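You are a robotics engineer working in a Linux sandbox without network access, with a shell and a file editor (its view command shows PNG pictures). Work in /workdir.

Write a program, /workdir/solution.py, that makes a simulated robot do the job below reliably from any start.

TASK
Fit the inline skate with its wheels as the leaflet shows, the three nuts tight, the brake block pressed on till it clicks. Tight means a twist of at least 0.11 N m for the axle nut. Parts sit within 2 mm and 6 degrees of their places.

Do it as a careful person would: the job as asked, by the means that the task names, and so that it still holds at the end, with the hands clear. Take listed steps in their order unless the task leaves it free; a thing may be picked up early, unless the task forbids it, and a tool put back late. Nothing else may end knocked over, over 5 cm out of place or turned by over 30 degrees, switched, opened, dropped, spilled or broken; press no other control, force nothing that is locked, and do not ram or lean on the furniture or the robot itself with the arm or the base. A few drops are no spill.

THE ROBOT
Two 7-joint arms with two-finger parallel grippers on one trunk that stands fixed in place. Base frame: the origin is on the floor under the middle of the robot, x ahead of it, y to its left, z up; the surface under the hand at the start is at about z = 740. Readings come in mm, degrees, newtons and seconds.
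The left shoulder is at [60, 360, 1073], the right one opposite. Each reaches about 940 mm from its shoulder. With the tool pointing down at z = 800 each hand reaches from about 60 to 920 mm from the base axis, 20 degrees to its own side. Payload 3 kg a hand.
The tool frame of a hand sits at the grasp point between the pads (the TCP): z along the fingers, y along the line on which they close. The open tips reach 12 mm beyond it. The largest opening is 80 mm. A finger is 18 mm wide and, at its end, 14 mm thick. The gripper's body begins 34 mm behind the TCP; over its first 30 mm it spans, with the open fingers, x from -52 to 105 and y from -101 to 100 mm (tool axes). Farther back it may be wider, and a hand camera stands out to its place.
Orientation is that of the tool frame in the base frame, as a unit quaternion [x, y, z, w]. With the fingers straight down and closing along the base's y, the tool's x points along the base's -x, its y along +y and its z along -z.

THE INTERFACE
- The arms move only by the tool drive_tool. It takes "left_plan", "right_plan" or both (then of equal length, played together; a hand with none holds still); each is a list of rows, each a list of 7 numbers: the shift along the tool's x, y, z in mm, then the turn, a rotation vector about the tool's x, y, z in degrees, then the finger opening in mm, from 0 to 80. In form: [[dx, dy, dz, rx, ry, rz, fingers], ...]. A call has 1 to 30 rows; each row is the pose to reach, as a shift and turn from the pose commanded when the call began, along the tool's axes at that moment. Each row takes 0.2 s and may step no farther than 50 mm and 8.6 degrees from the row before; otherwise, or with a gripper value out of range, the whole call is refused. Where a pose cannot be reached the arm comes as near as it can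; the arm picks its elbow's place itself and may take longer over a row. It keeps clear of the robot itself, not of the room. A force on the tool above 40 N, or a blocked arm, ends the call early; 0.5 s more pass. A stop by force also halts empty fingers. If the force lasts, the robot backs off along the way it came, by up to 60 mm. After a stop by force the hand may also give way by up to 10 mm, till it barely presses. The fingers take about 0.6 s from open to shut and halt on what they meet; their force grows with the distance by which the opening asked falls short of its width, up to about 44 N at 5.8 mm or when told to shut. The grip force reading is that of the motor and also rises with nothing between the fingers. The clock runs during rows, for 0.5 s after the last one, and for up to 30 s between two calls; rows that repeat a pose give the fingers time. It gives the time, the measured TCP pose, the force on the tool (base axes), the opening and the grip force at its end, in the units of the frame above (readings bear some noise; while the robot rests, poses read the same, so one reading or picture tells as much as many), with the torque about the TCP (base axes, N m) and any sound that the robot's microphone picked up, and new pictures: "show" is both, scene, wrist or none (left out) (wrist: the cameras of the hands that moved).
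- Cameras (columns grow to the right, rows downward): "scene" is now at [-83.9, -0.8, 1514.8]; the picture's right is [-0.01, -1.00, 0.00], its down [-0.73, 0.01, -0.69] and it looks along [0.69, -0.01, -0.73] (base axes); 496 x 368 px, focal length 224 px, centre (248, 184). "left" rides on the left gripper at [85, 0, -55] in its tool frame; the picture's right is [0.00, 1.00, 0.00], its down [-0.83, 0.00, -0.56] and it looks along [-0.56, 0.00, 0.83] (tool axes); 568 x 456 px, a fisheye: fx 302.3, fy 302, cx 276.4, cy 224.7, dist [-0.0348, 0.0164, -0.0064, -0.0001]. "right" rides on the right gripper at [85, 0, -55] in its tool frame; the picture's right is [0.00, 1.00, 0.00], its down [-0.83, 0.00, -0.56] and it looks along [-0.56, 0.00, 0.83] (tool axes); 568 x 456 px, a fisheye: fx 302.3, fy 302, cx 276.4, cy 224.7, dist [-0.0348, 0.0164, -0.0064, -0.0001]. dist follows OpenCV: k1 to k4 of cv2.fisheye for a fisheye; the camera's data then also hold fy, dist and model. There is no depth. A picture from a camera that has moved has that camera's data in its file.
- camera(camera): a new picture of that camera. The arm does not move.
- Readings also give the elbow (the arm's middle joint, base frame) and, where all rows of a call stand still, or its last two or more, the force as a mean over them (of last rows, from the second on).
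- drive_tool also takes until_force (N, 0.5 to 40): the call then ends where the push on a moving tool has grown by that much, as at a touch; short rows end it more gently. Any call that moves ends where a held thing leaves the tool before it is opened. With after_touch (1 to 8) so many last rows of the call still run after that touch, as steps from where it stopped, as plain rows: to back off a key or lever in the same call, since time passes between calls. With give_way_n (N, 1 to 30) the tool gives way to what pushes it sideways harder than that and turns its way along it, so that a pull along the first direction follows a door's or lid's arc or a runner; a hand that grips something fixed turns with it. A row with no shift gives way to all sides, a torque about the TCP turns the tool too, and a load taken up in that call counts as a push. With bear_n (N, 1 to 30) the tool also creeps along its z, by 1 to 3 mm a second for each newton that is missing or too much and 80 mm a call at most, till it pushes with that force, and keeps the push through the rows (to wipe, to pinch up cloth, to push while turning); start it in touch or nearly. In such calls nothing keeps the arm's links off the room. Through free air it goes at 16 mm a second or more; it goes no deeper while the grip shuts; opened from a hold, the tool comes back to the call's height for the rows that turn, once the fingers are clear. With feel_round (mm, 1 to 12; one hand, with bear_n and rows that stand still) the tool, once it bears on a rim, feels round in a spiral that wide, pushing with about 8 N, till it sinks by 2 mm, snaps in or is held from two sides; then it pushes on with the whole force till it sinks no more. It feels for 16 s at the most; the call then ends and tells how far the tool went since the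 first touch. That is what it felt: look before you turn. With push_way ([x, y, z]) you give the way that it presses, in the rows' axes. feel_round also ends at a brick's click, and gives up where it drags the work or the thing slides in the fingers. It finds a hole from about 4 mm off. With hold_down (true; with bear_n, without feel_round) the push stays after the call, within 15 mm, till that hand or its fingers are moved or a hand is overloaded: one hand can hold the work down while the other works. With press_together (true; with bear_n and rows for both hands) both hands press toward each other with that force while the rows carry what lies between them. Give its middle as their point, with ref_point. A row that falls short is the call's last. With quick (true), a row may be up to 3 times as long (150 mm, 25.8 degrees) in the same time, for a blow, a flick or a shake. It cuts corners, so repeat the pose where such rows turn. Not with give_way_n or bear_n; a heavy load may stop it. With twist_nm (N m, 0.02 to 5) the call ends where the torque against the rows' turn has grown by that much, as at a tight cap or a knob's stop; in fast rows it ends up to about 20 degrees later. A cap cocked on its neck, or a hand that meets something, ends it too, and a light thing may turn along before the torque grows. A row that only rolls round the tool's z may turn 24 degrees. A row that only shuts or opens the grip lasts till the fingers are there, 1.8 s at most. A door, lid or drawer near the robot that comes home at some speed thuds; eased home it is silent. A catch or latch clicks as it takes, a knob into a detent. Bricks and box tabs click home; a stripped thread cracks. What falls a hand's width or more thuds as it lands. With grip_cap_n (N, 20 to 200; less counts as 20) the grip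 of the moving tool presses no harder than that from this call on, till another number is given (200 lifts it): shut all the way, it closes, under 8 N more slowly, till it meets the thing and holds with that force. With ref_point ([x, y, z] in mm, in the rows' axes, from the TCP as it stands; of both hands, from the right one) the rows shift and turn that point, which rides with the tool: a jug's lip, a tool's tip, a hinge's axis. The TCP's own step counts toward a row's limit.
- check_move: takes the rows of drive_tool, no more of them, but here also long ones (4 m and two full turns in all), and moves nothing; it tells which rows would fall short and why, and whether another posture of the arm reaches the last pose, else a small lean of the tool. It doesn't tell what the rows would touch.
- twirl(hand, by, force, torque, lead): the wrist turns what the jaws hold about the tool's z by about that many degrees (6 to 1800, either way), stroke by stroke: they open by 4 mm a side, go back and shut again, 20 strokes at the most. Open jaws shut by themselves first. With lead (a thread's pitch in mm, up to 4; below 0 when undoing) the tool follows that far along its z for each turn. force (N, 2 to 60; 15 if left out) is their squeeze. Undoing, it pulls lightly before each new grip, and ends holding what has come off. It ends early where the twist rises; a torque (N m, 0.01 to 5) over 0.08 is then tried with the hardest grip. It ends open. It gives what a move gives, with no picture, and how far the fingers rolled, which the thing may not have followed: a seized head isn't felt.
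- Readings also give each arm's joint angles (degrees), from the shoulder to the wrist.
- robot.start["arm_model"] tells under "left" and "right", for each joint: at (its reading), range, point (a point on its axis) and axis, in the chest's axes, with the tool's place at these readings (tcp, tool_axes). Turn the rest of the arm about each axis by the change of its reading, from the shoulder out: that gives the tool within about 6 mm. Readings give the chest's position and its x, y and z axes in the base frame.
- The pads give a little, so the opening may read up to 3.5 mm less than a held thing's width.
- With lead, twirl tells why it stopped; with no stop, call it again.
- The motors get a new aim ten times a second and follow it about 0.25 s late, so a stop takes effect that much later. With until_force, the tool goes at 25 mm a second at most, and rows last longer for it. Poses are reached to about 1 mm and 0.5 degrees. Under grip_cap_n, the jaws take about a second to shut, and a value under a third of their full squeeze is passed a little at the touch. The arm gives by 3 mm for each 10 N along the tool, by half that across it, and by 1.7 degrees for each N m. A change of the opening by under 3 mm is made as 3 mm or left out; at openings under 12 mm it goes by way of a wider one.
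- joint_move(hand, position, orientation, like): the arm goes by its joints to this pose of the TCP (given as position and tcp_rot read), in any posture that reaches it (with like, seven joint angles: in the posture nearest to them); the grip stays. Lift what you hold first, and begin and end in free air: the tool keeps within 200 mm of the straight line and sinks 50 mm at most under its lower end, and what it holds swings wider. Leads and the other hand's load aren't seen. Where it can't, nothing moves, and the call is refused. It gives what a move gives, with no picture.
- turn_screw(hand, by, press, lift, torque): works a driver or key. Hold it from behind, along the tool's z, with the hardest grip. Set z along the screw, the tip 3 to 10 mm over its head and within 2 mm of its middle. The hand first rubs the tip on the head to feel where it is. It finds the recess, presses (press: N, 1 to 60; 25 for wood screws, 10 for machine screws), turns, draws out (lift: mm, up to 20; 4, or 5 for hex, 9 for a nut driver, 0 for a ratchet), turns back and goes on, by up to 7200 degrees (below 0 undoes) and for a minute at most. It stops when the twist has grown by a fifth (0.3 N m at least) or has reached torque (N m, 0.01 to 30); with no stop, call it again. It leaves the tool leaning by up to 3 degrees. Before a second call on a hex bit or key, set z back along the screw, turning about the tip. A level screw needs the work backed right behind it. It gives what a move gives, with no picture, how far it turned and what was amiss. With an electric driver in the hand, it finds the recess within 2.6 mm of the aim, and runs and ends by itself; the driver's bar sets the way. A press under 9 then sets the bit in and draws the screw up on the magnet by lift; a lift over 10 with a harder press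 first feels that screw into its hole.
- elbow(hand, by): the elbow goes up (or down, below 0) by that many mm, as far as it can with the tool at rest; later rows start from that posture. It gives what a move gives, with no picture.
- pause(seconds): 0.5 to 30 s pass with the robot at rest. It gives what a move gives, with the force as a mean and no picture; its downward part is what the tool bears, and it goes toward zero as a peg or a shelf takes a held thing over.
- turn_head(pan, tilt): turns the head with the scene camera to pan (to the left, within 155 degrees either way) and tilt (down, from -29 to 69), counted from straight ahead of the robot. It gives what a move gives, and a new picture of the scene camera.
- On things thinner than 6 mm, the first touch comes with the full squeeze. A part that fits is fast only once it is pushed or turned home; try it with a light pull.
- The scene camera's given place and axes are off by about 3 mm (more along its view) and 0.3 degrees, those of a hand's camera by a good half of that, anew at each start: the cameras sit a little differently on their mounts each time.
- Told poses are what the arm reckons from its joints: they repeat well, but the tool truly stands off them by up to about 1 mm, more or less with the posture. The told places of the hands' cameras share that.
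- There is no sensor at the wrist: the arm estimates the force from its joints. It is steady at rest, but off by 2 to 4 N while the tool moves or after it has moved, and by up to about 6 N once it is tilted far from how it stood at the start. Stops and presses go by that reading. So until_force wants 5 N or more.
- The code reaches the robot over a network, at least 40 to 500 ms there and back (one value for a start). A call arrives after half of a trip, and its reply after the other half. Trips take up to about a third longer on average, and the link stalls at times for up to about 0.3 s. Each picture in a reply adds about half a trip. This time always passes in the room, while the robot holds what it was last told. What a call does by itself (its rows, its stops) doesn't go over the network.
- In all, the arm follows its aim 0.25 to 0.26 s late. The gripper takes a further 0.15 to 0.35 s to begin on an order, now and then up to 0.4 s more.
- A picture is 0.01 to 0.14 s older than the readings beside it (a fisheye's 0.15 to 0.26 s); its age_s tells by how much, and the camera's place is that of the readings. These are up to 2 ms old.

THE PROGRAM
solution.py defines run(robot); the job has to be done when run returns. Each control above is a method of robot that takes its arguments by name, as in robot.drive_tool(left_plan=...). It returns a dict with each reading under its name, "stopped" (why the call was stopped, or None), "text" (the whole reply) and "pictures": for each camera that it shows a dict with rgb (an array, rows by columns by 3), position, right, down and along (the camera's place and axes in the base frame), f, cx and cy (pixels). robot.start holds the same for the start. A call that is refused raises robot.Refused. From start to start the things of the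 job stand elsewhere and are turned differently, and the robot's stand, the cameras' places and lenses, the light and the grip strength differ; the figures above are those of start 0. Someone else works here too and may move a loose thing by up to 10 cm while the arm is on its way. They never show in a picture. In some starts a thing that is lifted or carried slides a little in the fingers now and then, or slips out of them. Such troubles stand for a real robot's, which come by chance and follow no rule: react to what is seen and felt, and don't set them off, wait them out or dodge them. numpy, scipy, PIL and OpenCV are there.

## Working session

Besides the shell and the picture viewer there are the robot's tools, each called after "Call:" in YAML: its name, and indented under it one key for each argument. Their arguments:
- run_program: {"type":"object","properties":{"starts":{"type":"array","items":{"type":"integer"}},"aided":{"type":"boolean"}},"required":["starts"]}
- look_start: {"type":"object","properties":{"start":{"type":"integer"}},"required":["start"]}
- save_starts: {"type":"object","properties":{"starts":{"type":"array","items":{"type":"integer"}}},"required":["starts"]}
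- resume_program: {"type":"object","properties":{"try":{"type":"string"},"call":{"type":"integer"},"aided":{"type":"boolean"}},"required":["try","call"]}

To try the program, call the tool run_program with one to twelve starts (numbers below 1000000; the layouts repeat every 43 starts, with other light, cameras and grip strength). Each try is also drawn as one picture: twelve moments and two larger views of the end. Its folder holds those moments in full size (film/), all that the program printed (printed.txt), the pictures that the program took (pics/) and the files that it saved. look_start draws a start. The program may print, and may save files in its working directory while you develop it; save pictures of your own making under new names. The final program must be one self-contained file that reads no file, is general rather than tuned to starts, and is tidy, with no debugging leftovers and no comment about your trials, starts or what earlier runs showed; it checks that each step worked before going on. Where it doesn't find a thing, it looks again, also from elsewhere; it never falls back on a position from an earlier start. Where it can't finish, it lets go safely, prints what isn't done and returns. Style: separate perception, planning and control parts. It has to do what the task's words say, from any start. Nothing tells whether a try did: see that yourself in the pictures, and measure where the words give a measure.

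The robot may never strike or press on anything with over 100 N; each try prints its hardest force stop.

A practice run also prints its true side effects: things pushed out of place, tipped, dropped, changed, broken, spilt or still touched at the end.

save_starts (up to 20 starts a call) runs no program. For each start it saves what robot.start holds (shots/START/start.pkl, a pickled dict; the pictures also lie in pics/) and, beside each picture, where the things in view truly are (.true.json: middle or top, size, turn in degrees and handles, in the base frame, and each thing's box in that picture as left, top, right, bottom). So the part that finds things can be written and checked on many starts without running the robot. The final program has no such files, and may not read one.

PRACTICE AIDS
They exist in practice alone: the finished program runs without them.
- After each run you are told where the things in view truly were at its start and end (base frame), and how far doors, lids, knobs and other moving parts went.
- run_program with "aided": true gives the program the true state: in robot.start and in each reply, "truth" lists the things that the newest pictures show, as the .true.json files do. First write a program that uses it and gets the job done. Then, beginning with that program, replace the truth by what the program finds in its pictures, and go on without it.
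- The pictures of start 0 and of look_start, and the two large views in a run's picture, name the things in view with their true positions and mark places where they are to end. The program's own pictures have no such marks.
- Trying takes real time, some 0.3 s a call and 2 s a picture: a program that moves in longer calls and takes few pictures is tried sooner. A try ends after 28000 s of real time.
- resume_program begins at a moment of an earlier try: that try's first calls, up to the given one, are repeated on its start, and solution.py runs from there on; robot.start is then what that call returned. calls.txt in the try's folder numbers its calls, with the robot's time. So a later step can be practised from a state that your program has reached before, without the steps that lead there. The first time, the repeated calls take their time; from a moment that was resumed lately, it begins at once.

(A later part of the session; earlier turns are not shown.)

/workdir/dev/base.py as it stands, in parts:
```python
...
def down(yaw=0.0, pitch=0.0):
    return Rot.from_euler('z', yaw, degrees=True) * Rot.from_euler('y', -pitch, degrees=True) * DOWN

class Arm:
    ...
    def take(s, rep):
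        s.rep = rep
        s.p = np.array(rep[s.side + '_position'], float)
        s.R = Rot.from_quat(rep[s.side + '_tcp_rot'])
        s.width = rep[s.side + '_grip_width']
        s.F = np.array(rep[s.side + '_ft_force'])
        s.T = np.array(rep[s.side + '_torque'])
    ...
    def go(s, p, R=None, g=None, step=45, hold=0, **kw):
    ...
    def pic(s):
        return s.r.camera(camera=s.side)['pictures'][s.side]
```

View /tmp/m.png

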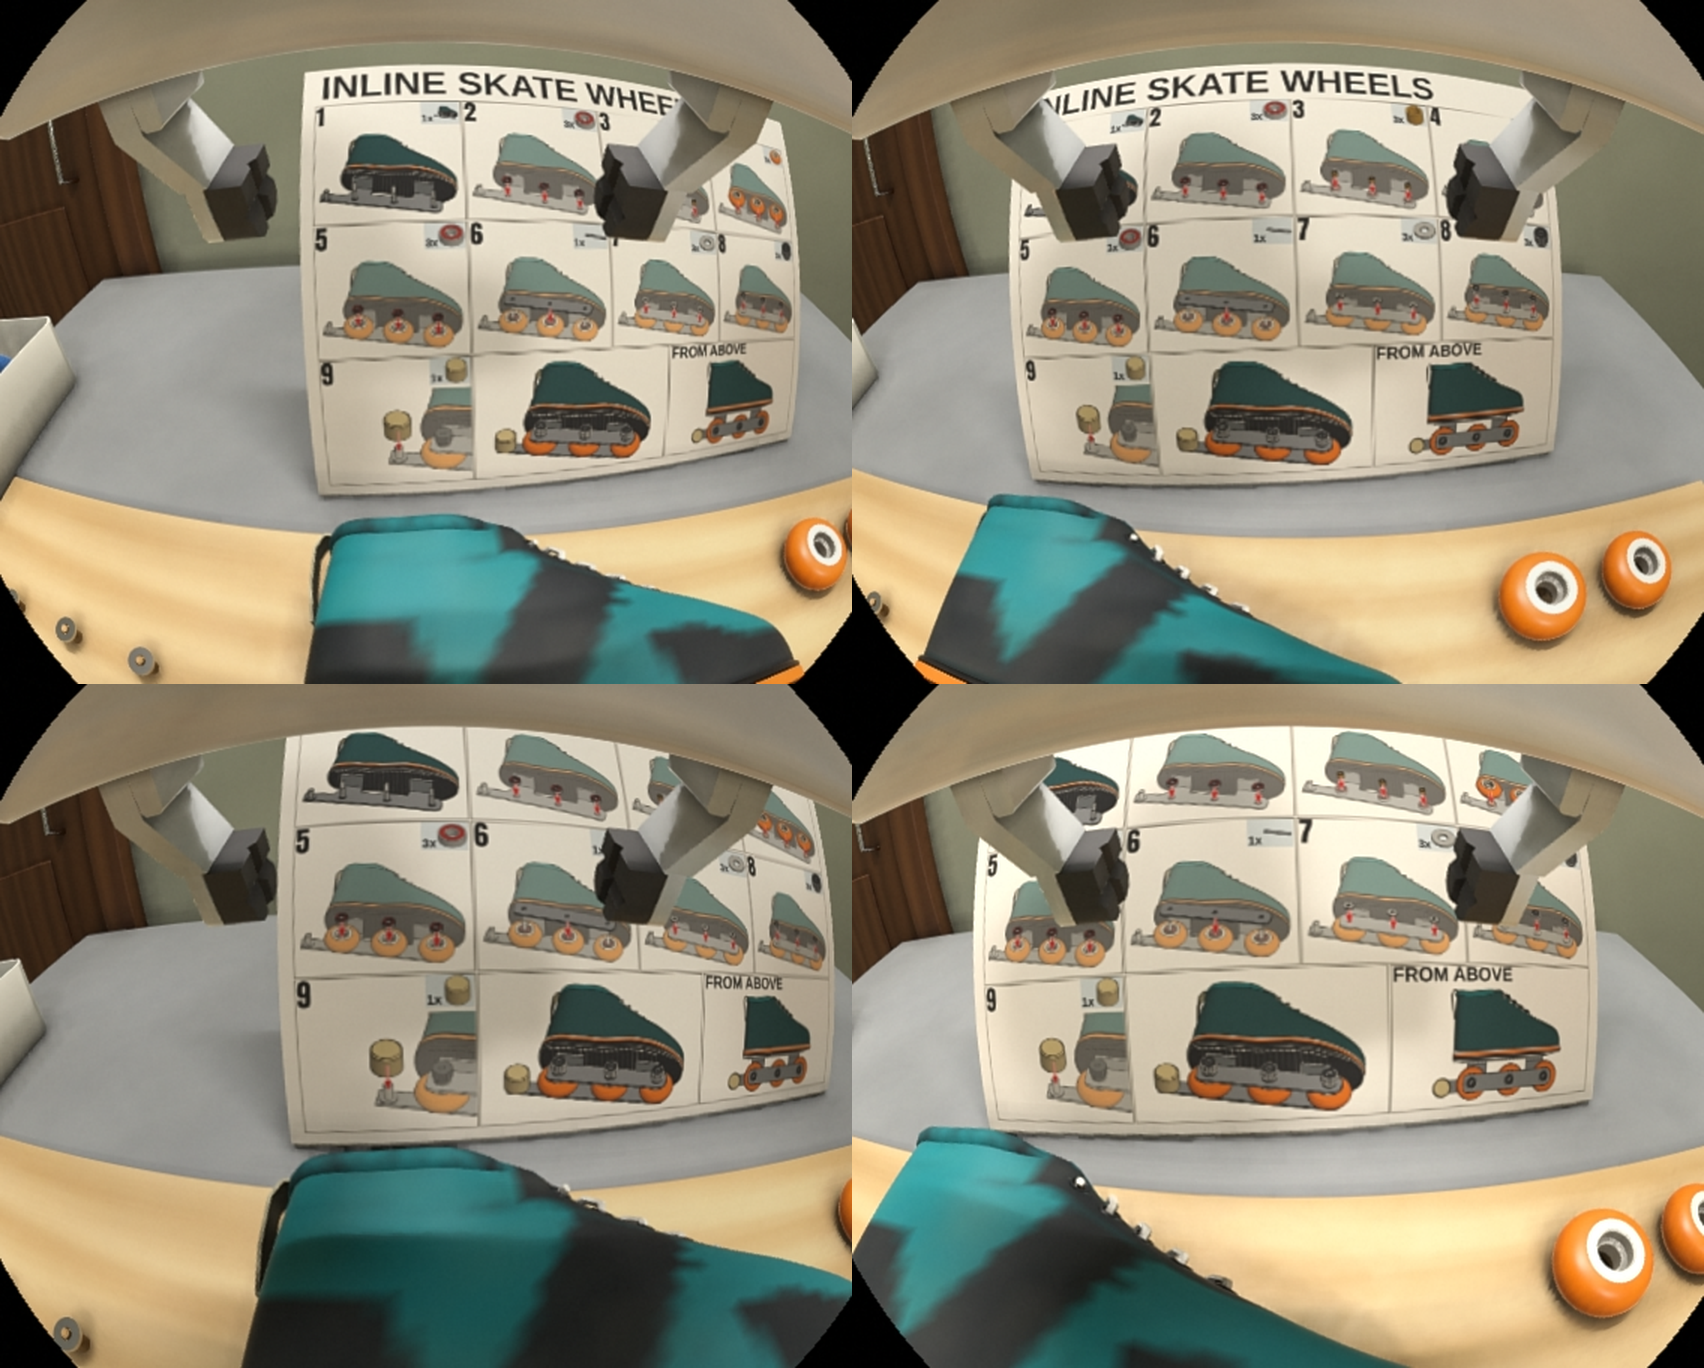

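View /tmp/m2.png

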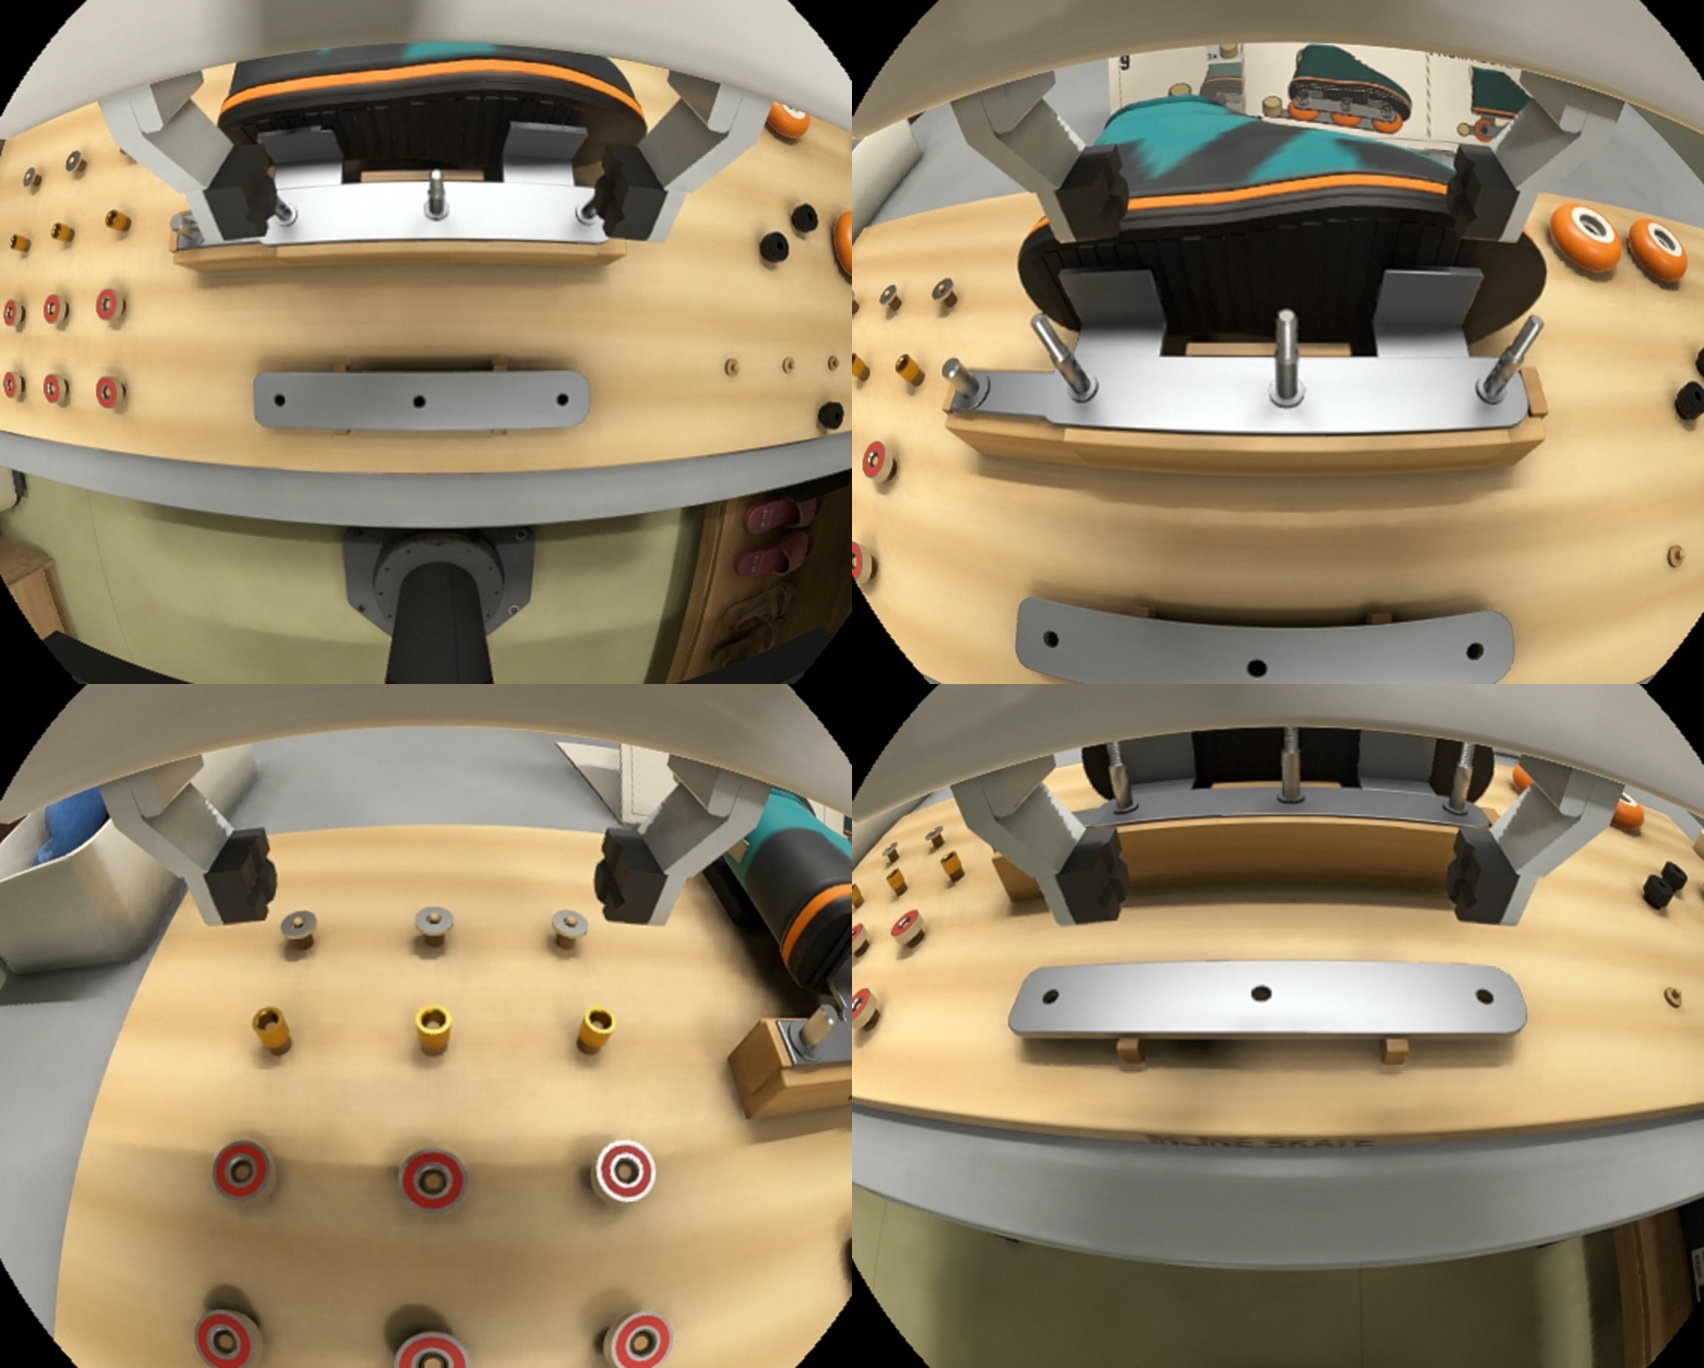

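```bash
cd /workdir; cat > dev/cam.py <<'EOF'
import numpy as np, cv2, pickle, json
from PIL import Image
def load(path):
    if path.endswith('.pkl'): return pickle.load(open(path,'rb'))
    d=json.load(open(path.replace('.png','.json')))
    d={k:(np.array(v) if isinstance(v,list) else v) for k,v in d.items()}
    d['rgb']=np.array(Image.open(path).convert('RGB'))
    return d
def axes(p):
    M=np.array([p['right'],p['down'],p['along']],float)
    U,_,V=np.linalg.svd(M); return U@V
def project(p,X):
    X=np.asarray(X,float); c=(X-p['position'])@axes(p).T
    if p.get('model')=='fisheye':
        r=np.hypot(c[...,0],c[...,1]); th=np.arctan2(r,c[...,2]); k=p['dist']; t2=th*th
        td=th*(1+t2*(k[0]+t2*(k[1]+t2*(k[2]+t2*k[3])))); s=td/np.maximum(r,1e-9)
    else: s=1/c[...,2]
    return np.stack([p['cx']+p['f']*c[...,0]*s,p['cy']+p.get('fy',p['f'])*c[...,1]*s],-1)
def ray(p,uv):
    uv=np.asarray(uv,float); x=(uv[...,0]-p['cx'])/p['f']; y=(uv[...,1]-p['cy'])/p.get('fy',p['f'])
    if p.get('model')=='fisheye':
        td=np.hypot(x,y); th=td.copy(); k=p['dist']
        for _ in range(12):
            t2=th*th; th=td/(1+t2*(k[0]+t2*(k[1]+t2*(k[2]+t2*k[3]))))
        s=np.sin(th)/np.maximum(td,1e-9); c=np.stack([x*s,y*s,np.cos(th)],-1)
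    else:
        c=np.stack([x,y,np.ones_like(x)],-1); c/=np.linalg.norm(c,axis=-1,keepdims=True)
    return c@axes(p)
def hit(p,uv,z):
    d=ray(p,uv); t=(z-p['position'][2])/d[...,2]
    return p['position']+d*t[...,None]
def patch(p,o,u,v,nu,nv,interp=cv2.INTER_CUBIC):
    j,i=np.meshgrid(np.arange(nu),np.arange(nv))
    X=np.array(o,float)+j[...,None]*np.array(u,float)+i[...,None]*np.array(v,float)
    uv=project(p,X).astype(np.float32)
    return cv2.remap(p['rgb'],uv[...,0],uv[...,1],interp)
def top(p,x0,x1,y0,y1,z,s=2.0,grid=0):
    # x up, y left
    im=patch(p,[x1,y1,z],[0,-1/s,0],[-1/s,0,0],int((y1-y0)*s),int((x1-x0)*s)).copy()
    if grid:
        for x in range(int(np.ceil(x0/grid))*grid,int(x1),grid):
            r=int((x1-x)*s); im[r,::4]=(0,255,0); cv2.putText(im,str(x),(0,r),0,0.4,(255,0,255),1)
        for y in range(int(np.ceil(y0/grid))*grid,int(y1)+1,grid):
            c=int((y1-y)*s)
            if c<im.shape[1]: im[::4,c]=(0,255,0); cv2.putText(im,str(y),(c,10),0,0.4,(255,0,255),1)
    return im
def side(p,x,y0,y1,z0,z1,s=6.0,grid=0):
    im=patch(p,[x,y1,z1],[0,-1/s,0],[0,0,-1/s],int((y1-y0)*s),int((z1-z0)*s)).copy()
    if grid:
        for z in range(int(np.ceil(z0/grid))*grid,int(z1),grid):
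            r=int((z1-z)*s)
            if r<im.shape[0]: im[r,::4]=(0,255,0); cv2.putText(im,str(z),(0,r),0,0.4,(255,0,255),1)
        for y in range(int(np.ceil(y0/grid))*grid,int(y1)+1,grid):
            c=int((y1-y)*s)
            if c<im.shape[1]: im[::4,c]=(0,255,0); cv2.putText(im,str(y),(c,10),0,0.4,(255,0,255),1)
    return im
def tri(obs):
    A=np.zeros((3,3)); b=np.zeros(3)
    for p,uv in obs:
        d=ray(p,np.array(uv,float)); P=np.eye(3)-np.outer(d,d); A+=P; b+=P@p['position']
    return np.linalg.solve(A,b)
def save(ims,path='/tmp/m.png',cols=None):
    if not isinstance(ims,list): ims=[ims]
    cols=cols or len(ims); h=max(i.shape[0] for i in ims); w=max(i.shape[1] for i in ims)
    rows=(len(ims)+cols-1)//cols; W=np.zeros((rows*h,cols*w,3),np.uint8)
    for k,i in enumerate(ims):
        if i.ndim==2: i=np.dstack([i]*3)
        W[k//cols*h:k//cols*h+i.shape[0],k%cols*w:k%cols*w+i.shape[1]]=np.clip(i,0,255)
    Image.fromarray(W).save(path)
EOF
cd dev; python3 -c "
from cam import *
d='../runs/003_start0/'
P={n:load(d+n+'.pkl') for n in 'sk0 sk1 sk2 sk3 r0 r1 r2'.split()}
f=lambda p,u,v:(567-(u/1.5-0.17),455-(v/1.5-0.17))
# middle axle top & base
print(tri([(P['sk0'],f(0,437,173)),(P['sk1'],f(0,1286-852,316))]))
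print(tri([(P['sk0'],f(0,435,211)),(P['sk1'],f(0,1286-852,396)),(P['sk3'],f(0,1291-852,798-684))]))
print(tri([(P['sk0'],f(0,287,217)),(P['sk1'],f(0,1082-852,391)),(P['sk3'],f(0,1126-852,809-684))]))
print(tri([(P['sk0'],f(0,419,401)),(P['sk1'],f(0,1257-852,667)),(P['sk3'],f(0,1261-852,993-684))]))
print(tri([(P['sk0'],f(0,280,400)),(P['sk1'],f(0,1050-852,638)),(P['sk3'],f(0,1050-852,997-684))]))
print(tri([(P['sk0'],f(0,562,399)),(P['sk1'],f(0,1474-852,651)),(P['sk3'],f(0,1484-852,997-684))]))
save([cv2.resize(P[n]['rgb'][::-1,::-1],None,fx=1.5,fy=1.5,interpolation=cv2.INTER_CUBIC) for n in ['r0','r1','r2']],cols=2)
"
```

```text
[596.75111688   1.15035916 826.55724664]
[590.61116674   1.41480713 787.98544673]
[591.04832184  81.22176849 787.41646715]
[491.87588395  11.43000385 764.75444182]
[491.74988154  91.76495962 764.71523796]
[491.40606193 -68.77726291 764.48288475]
```

View /tmp/m.png

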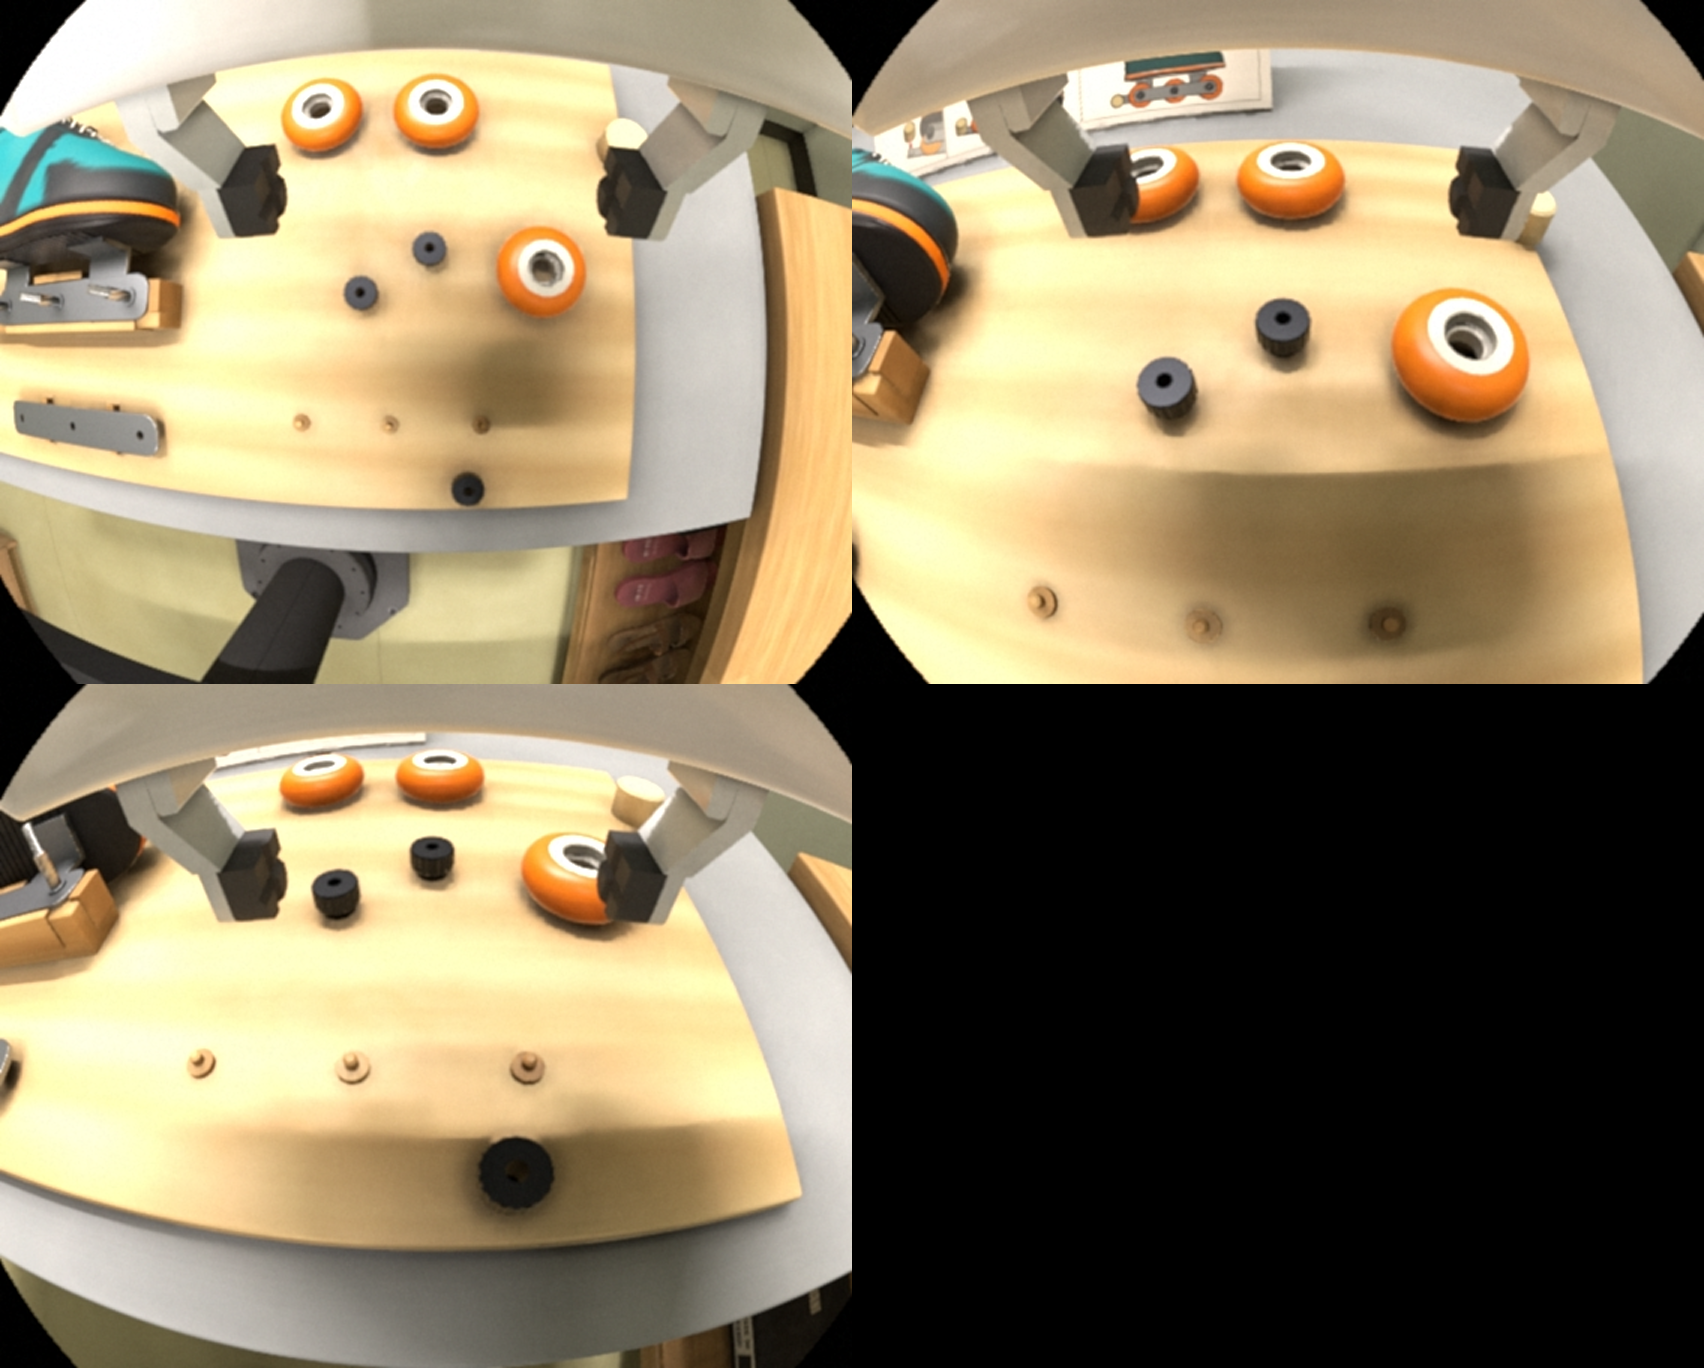

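Call:
save_starts:
  starts: [43,44,45,46,47,48,49,50,51,52,53,54,55,56,57,58,59,60,61,62]

```text
shots/43: start.pkl, pics/000_scene.true.json, pics/000_right.true.json, pics/000_left.true.json
shots/44: start.pkl, pics/000_scene.true.json, pics/000_right.true.json, pics/000_left.true.json
shots/45: start.pkl, pics/000_scene.true.json, pics/000_right.true.json, pics/000_left.true.json
shots/46: start.pkl, pics/000_scene.true.json, pics/000_right.true.json, pics/000_left.true.json
shots/47: start.pkl, pics/000_scene.true.json, pics/000_right.true.json, pics/000_left.true.json
shots/48: start.pkl, pics/000_scene.true.json, pics/000_right.true.json, pics/000_left.true.json
shots/49: start.pkl, pics/000_scene.true.json, pics/000_right.true.json, pics/000_left.true.json
shots/50: start.pkl, pics/000_scene.true.json, pics/000_right.true.json, pics/000_left.true.json
shots/51: start.pkl, pics/000_scene.true.json, pics/000_right.true.json, pics/000_left.true.json
shots/52: start.pkl, pics/000_scene.true.json, pics/000_right.true.json, pics/000_left.true.json
shots/53: start.pkl, pics/000_scene.true.json, pics/000_right.true.json, pics/000_left.true.json
shots/54: start.pkl, pics/000_scene.true.json, pics/000_right.true.json, pics/000_left.true.json
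shots/55: start.pkl, pics/000_scene.true.json, pics/000_right.true.json, pics/000_left.true.json
shots/56: start.pkl, pics/000_scene.true.json, pics/000_right.true.json, pics/000_left.true.json
shots/57: start.pkl, pics/000_scene.true.json, pics/000_right.true.json, pics/000_left.true.json
shots/58: start.pkl, pics/000_scene.true.json, pics/000_right.true.json, pics/000_left.true.json
shots/59: start.pkl, pics/000_scene.true.json, pics/000_right.true.json, pics/000_left.true.json
shots/60: start.pkl, pics/000_scene.true.json, pics/000_right.true.json, pics/000_left.true.json
shots/61: start.pkl, pics/000_scene.true.json, pics/000_right.true.json, pics/000_left.true.json
shots/62: start.pkl, pics/000_scene.true.json, pics/000_right.true.json, pics/000_left.true.json
```

```bash
cd /workdir; python3 -c "
import json,glob,numpy as np,pickle
for s in list(range(20))+[43,44,45]:
    th={}
    for c in ['scene','left','right']:
        for t in json.load(open(f'shots/{s}/pics/000_{c}.true.json'))['things']:
            th[(t['name'],tuple(t['centre']))]=t
    pl=[t for t in th.values() if t['name']=='frame plate']
    st=pickle.load(open(f'shots/{s}/start.pkl','rb'))
    print(s, [(t['centre'],t['yaw']) for t in pl], st['left_position'], st['right_position'], st['pictures']['left']['f'],st['pictures']['right']['f'],st['pictures']['scene']['f'], st['chest position'])
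    if pl:
        a=np.radians(pl[0]['yaw']+90); R=np.array([[np.cos(a),np.sin(a)],[-np.sin(a),np.cos(a)]])
        for n in sorted(set(t['name'] for t in th.values())):
            if n=='frame plate': continue
            if s>3 and n in ('wheel bearing','bearing spacer','axle washer'): continue
            print('    ',n,[(*map(int,(R@(np.array(t['centre'][:2])-pl[0]['centre'][:2])).round()),) for t in th.values() if t['name']==n], [ (t['size'],t['foot_top_z']) for t in th.values() if t['name']==n][0])
"
```

```text
0 [([495.0, 10.0, 764.0], -90.0)] [478.9, 264.9, 1130.0] [659.1, -176.7, 1074.7] 302.3 302.3 224.2 [0.1, 0.2, 1073.0]
     axle washer [(180, 215), (180, 280), (180, 345)] ([18.0, 18.0, 2.0], [764.0, 766.0])
     bearing spacer [(120, 215), (120, 280), (120, 345)] ([13.0, 13.0, 10.0], [760.0, 770.0])
     skate wheel [(231, -219), (230, -300), (115, -368)] ([60.0, 60.0, 23.0], [752.0, 775.0])
     wheel bearing [(0, 215), (60, 215), (0, 280), (60, 280), (0, 345), (60, 345)] ([22.0, 21.0, 7.0], [760.0, 767.0])
1 [([495.0, 10.0, 764.0], -90.0)] [598.6, 255.4, 1030.9] [528.4, -252.7, 1131.1] 302.3 302.3 216.8 [-0.0, 0.2, 1072.9]
     axle washer [(180, 215), (180, 280), (180, 345)] ([18.0, 18.0, 2.0], [764.0, 766.0])
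     bearing spacer [(120, 215), (120, 280), (120, 345)] ([13.0, 13.0, 10.0], [760.0, 770.0])
     skate wheel [(-36, -194), (93, -312), (53, -399)] ([60.0, 60.0, 23.0], [752.0, 775.0])
     wheel bearing [(0, 215), (60, 215), (0, 280), (60, 280), (0, 345), (60, 345)] ([22.0, 21.0, 7.0], [760.0, 767.0])
2 [([545.0, -140.0, 764.0], -90.0)] [534.1, 95.6, 1050.8] [493.9, -301.0, 1039.6] 302.3 302.3 207.1 [-0.1, 0.1, 1073.1]
     axle washer [(180, 215), (180, 280), (180, 345)] ([18.0, 18.0, 2.0], [764.0, 766.0])
     bearing spacer [(120, 215), (120, 280), (120, 345)] ([13.0, 13.0, 10.0], [760.0, 770.0])
     skate wheel [(142, -188), (183, -292), (242, -397)] ([60.0, 60.0, 23.0], [752.0, 775.0])
     wheel bearing [(0, 215), (60, 215), (0, 280), (60, 280), (0, 345), (60, 345)] ([22.0, 21.0, 7.0], [760.0, 767.0])
3 [([595.0, -40.0, 764.0], -90.0)] [506.0, 149.7, 1081.7] [441.8, -265.3, 1035.8] 302.3 302.3 209.0 [0.1, -0.0, 1072.9]
     axle washer [(180, 215), (180, 280), (180, 345)] ([18.0, 18.0, 2.0], [764.0, 766.0])
     bearing spacer [(120, 215), (120, 280), (120, 345)] ([13.0, 13.0, 10.0], [760.0, 770.0])
     skate wheel [(105, -207), (197, -382), (86, -353)] ([60.0, 60.0, 23.0], [752.0, 775.0])
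     wheel bearing [(0, 215), (60, 215), (0, 280), (60, 280), (0, 345), (60, 345)] ([22.0, 21.0, 7.0], [760.0, 767.0])
4 [([495.0, -40.0, 764.0], -90.0)] [580.7, 307.6, 1096.2] [566.2, -279.1, 1055.0] 302.3 302.3 207.6 [-0.1, -0.1, 1073.0]
     skate wheel [(-54, -258), (255, -235), (222, -353)] ([60.0, 60.0, 23.0], [732.0, 789.0])
5 [([595.0, 10.0, 764.0], -90.0)] [475.3, 243.3, 1059.8] [613.1, -208.7, 1048.8] 302.3 302.3 235.1 [0.0, 0.0, 1073.1]
     skate wheel [(-39, -241), (207, -310), (109, -404)] ([60.0, 60.0, 23.0], [752.0, 775.0])
6 [([545.0, 10.0, 764.0], -90.0)] [503.6, 302.6, 1055.2] [638.1, -178.0, 1061.2] 302.3 302.3 186.4 [0.0, -0.1, 1073.0]
     skate wheel [(220, -188), (240, -326), (136, -318)] ([60.0, 60.0, 23.0], [752.0, 775.0])
7 [([645.0, -40.0, 764.0], -90.0)] [485.9, 195.5, 1084.0] [633.8, -210.5, 1053.7] 302.3 302.3 217.1 [0.2, 0.1, 1073.0]
     skate wheel [(126, -214), (173, -305), (160, -395)] ([60.0, 60.0, 23.0], [752.0, 775.0])
8 [([495.0, -90.0, 764.0], -90.0)] [548.0, 238.3, 1137.2] [503.1, -240.7, 1047.5] 302.3 302.3 216.3 [0.1, -0.0, 1073.0]
     skate wheel [(280, -213), (187, -280), (31, -397)] ([60.0, 60.0, 23.0], [752.0, 775.0])
9 [([495.0, 10.0, 764.0], -90.0)] [552.9, 239.9, 1092.9] [654.2, -199.9, 1105.5] 302.3 302.3 204.0 [-0.1, -0.1, 1073.0]
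     skate wheel [(115, -188), (44, -389), (120, -291)] ([60.0, 60.0, 23.0], [752.0, 775.0])
10 [([595.0, -90.0, 764.0], -90.0)] [653.2, 220.8, 1079.7] [522.7, -347.2, 1103.4] 302.3 302.3 234.5 [-0.0, -0.2, 1073.0]
     skate wheel [(279, -204), (248, -334), (95, -346)] ([60.0, 60.0, 23.0], [752.0, 775.0])
11 [([495.0, -90.0, 764.0], -90.0)] [602.6, 252.4, 1064.6] [544.3, -238.8, 1035.1] 302.3 302.3 223.4 [0.1, 0.1, 1073.2]
     skate wheel [(283, -210), (73, -247), (98, -396)] ([60.0, 60.0, 23.0], [752.0, 775.0])
12 [([495.0, -40.0, 764.0], -90.0)] [531.7, 183.5, 1036.8] [576.1, -199.4, 1137.3] 302.3 302.3 248.9 [0.1, -0.0, 1073.2]
     skate wheel [(244, -197), (81, -322), (170, -350)] ([60.0, 60.0, 23.0], [752.0, 775.0])
13 [([595.0, 10.0, 764.0], -90.0)] [473.8, 204.5, 1117.5] [558.8, -245.3, 1109.2] 302.3 302.3 242.2 [0.1, 0.2, 1072.8]
     skate wheel [(255, -204), (185, -293), (64, -422)] ([60.0, 60.0, 23.0], [752.0, 775.0])
14 [([495.0, -140.0, 764.0], -90.0)] [630.0, 107.3, 1051.2] [551.3, -349.4, 1104.8] 302.3 302.3 241.5 [0.0, 0.0, 1073.0]
     skate wheel [(-30, -362), (203, -308), (139, -429)] ([60.0, 60.0, 23.0], [752.0, 775.0])
15 [([545.0, -40.0, 764.0], -90.0)] [569.8, 289.7, 1049.2] [540.3, -258.4, 1055.8] 302.3 302.3 243.3 [-0.1, -0.2, 1073.2]
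     skate wheel [(259, -175), (73, -245), (-10, -417)] ([60.0, 60.0, 23.0], [752.0, 775.0])
16 [([495.0, -40.0, 764.0], -90.0)] [546.1, 305.7, 1119.9] [578.0, -168.9, 1045.6] 302.3 302.3 197.9 [-0.1, -0.1, 1073.0]
     skate wheel [(277, -391), (230, -300), (166, -411)] ([60.0, 60.0, 23.0], [752.0, 775.0])
17 [([495.0, -40.0, 764.0], -90.0)] [589.2, 230.7, 1075.0] [539.7, -199.8, 1033.5] 302.3 302.3 223.2 [0.1, 0.0, 1073.0]
     skate wheel [(160, -205), (259, -352), (72, -400)] ([60.0, 60.0, 23.0], [752.0, 775.0])
18 [([545.0, 10.0, 764.0], -90.0)] [522.2, 338.9, 1038.4] [601.3, -169.2, 1129.5] 302.3 302.3 230.5 [-0.0, 0.1, 1073.2]
     skate wheel [(227, -192), (230, -300), (96, -304)] ([60.0, 60.0, 23.0], [752.0, 775.0])
19 [([495.0, -90.0, 764.0], -90.0)] [550.4, 186.1, 1119.7] [613.8, -282.9, 1139.7] 302.3 302.3 221.5 [-0.1, 0.2, 1072.9]
     skate wheel [(-9, -164), (142, -282), (155, -407)] ([60.0, 60.0, 23.0], [752.0, 775.0])
43 [([495.0, 10.0, 764.0], -90.0)] [520.2, 311.0, 1096.0] [488.2, -178.6, 1091.3] 302.3 302.3 243.1 [0.2, 0.1, 1072.9]
     skate wheel [(231, -219), (230, -300), (115, -368)] ([60.0, 60.0, 23.0], [752.0, 775.0])
44 [([495.0, 10.0, 764.0], -90.0)] [607.7, 241.9, 1057.1] [491.0, -179.0, 1097.3] 302.3 302.3 215.0 [-0.0, -0.1, 1073.3]
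     skate wheel [(-36, -194), (93, -312), (53, -399)] ([60.0, 60.0, 23.0], [752.0, 775.0])
45 [([545.0, -140.0, 764.0], -90.0)] [547.9, 147.7, 1070.5] [572.5, -329.8, 1056.4] 302.3 302.3 234.3 [-0.2, 0.1, 1073.1]
     skate wheel [(142, -188), (183, -292), (242, -397)] ([60.0, 60.0, 23.0], [752.0, 775.0])
```

```bash
cd /workdir/dev; python3 -c "
from cam import *
ims=[]
for s in range(20):
    th=json.load(open(f'../shots/{s}/pics/000_scene.true.json'))['things']
    c=[t['centre'] for t in th if t['name']=='frame plate'][0]
    print(s,[(t['centre'],t['tilt']) for t in th if t['name']=='skate wheel' and (t['tilt'] or t['centre'][2]!=764)])
    best=None
    for ss in (s,s+43):
        p=pickle.load(open(f'../shots/{ss}/start.pkl','rb'))['pictures']['right']
        sc=p['position'][0]-c[0]
        if best is None or abs(sc)<best[0]: best=(abs(sc),p)
    im=top(best[1],c[0]-110,c[0]+360,c[1]-500,c[1]-80,760,s=0.85)
    cv2.putText(im,str(s),(5,20),0,0.7,(255,0,0),2)
    ims.append(im)
save(ims,cols=5)
"
```

```text
0 []
1 []
2 []
3 []
4 [([441.0, -298.0, 760.0], 29)]
5 []
6 []
7 []
8 []
9 []
10 []
11 []
12 []
13 []
14 []
15 []
16 []
17 []
18 []
19 []
```

View /tmp/m.png

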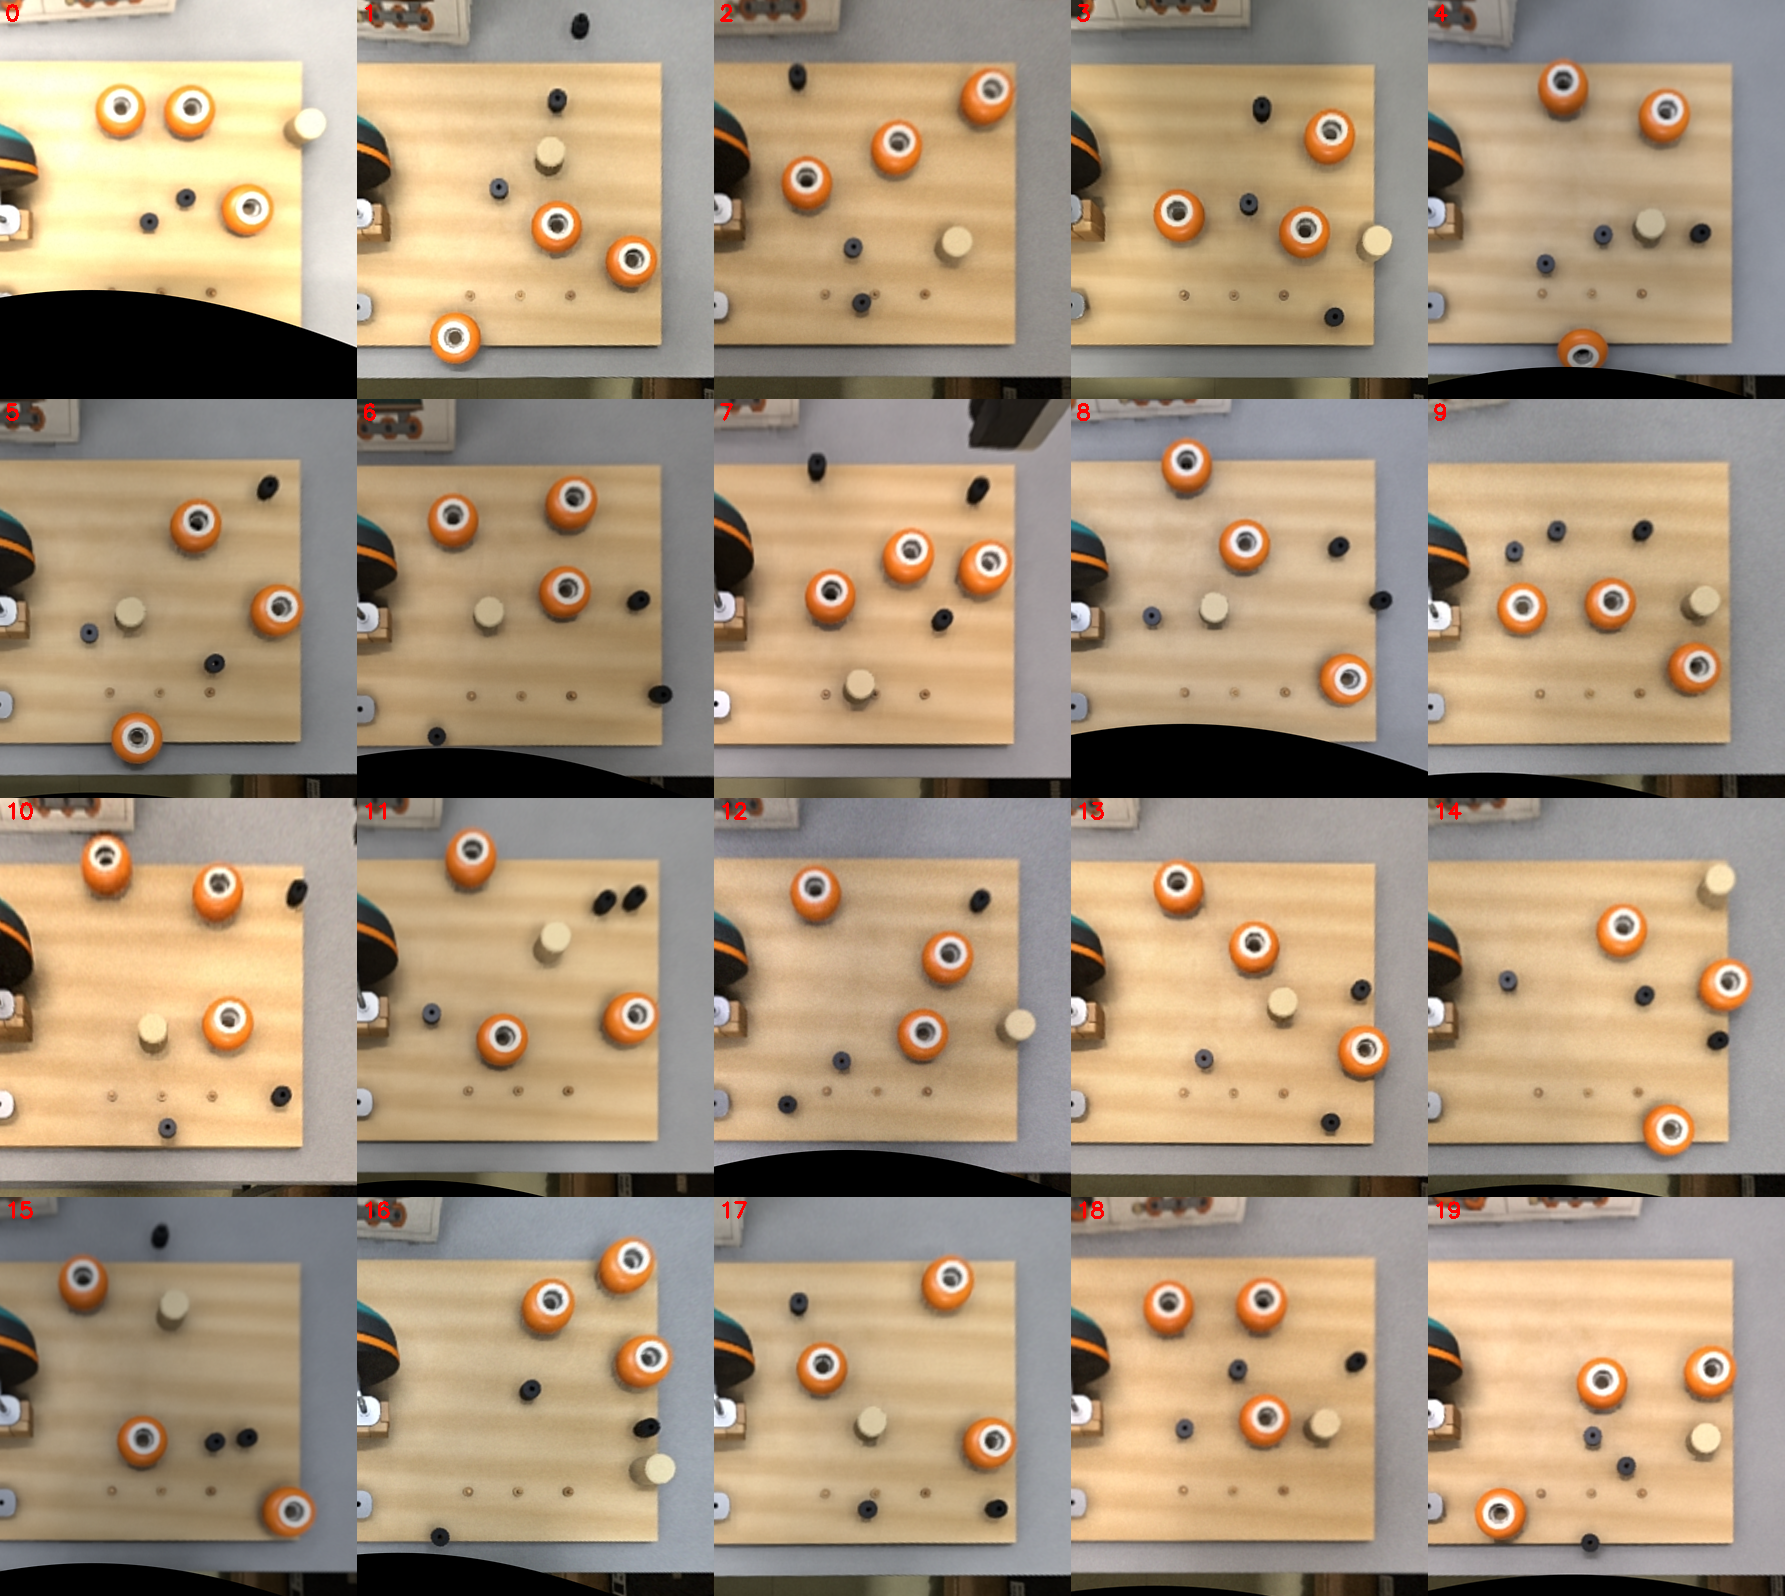

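```bash
cd /workdir; cat dev/base.py > solution.py; cat >> solution.py <<'EOF'

def run(robot):
    L, Rr = Arm(robot, 'left'), Arm(robot, 'right')
    c = np.array([t['centre'] for t in robot.start['truth'] if t['name'] == 'frame plate'][0]) * [1, 1, 0]
    def snap(a, name, p, yaw, pitch):
        a.go(c + p, down(yaw, pitch), hold=2)
        p = a.pic()
        p = dict(p, tcp=a.p, quat=a.R.as_quat(), joints=a.rep[a.side + '_joint angles'])
        pickle.dump(p, open(name + '.pkl', 'wb'))
        print(name, a.p, a.R.as_euler('zyx', degrees=True).round(2), a.rep[a.side + '_joint angles'])
    Rr.go(c + [50, -380, 1050])
    for a in (L, Rr):
        n = a.side[0]
        a.go(c + [0, 0, 950])
        for i, v in enumerate([([60, 0, 880], 0, 0), ([0, 0, 830], 0, 0), ([40, 0, 810], 0, 0), ([60, -10, 850], 0, 0), ([100, -10, 880], 0, 0), ([130, -10, 900], 0, 0), ([185, -10, 900], 0, 0),
                               ([100, -10, 920], 0, -30), ([30, 0, 900], 0, -30), ([60, 0, 910], 60, 0), ([100, 20, 910], 90, 0), ([100, -130, 900], 90, 0), ([60, 0, 910], 0, 0), ([60, 0, 910], -60, 0), ([100, -20, 910], -90, 0), ([100, 150, 900], -90, 0), ([60, 125, 900], 0, 0), ([60, 125, 850], 0, 0)]):
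            snap(a, f'{n}{i}', *v)
        if a is L:
            for i, v in enumerate([([60, 280, 850], 0, 0), ([0, 280, 800], 0, 0), ([85, 280, 790], 0, 0), ([120, 280, 790], 0, 0), ([180, 280, 790], 0, 0),  ([250, 280, 790], 0, 0)]):
                snap(a, f'b{i}', *v)
            a.go(c + [50, 350, 1000])
        else:
            a.go(c + [50, 0, 950])
            a.go(c + [50, -300, 950])
            for i, v in enumerate([([115, -368, 810], 0, 0), ([190, -368, 810], 0, 0), ([120, -295, 800], 0, 0), ([215, -440, 810], 0, 0), ([290, -440, 810], 0, 0)]):
                snap(a, f'w{i}', *v)
EOF
```

```text
(no output)
```

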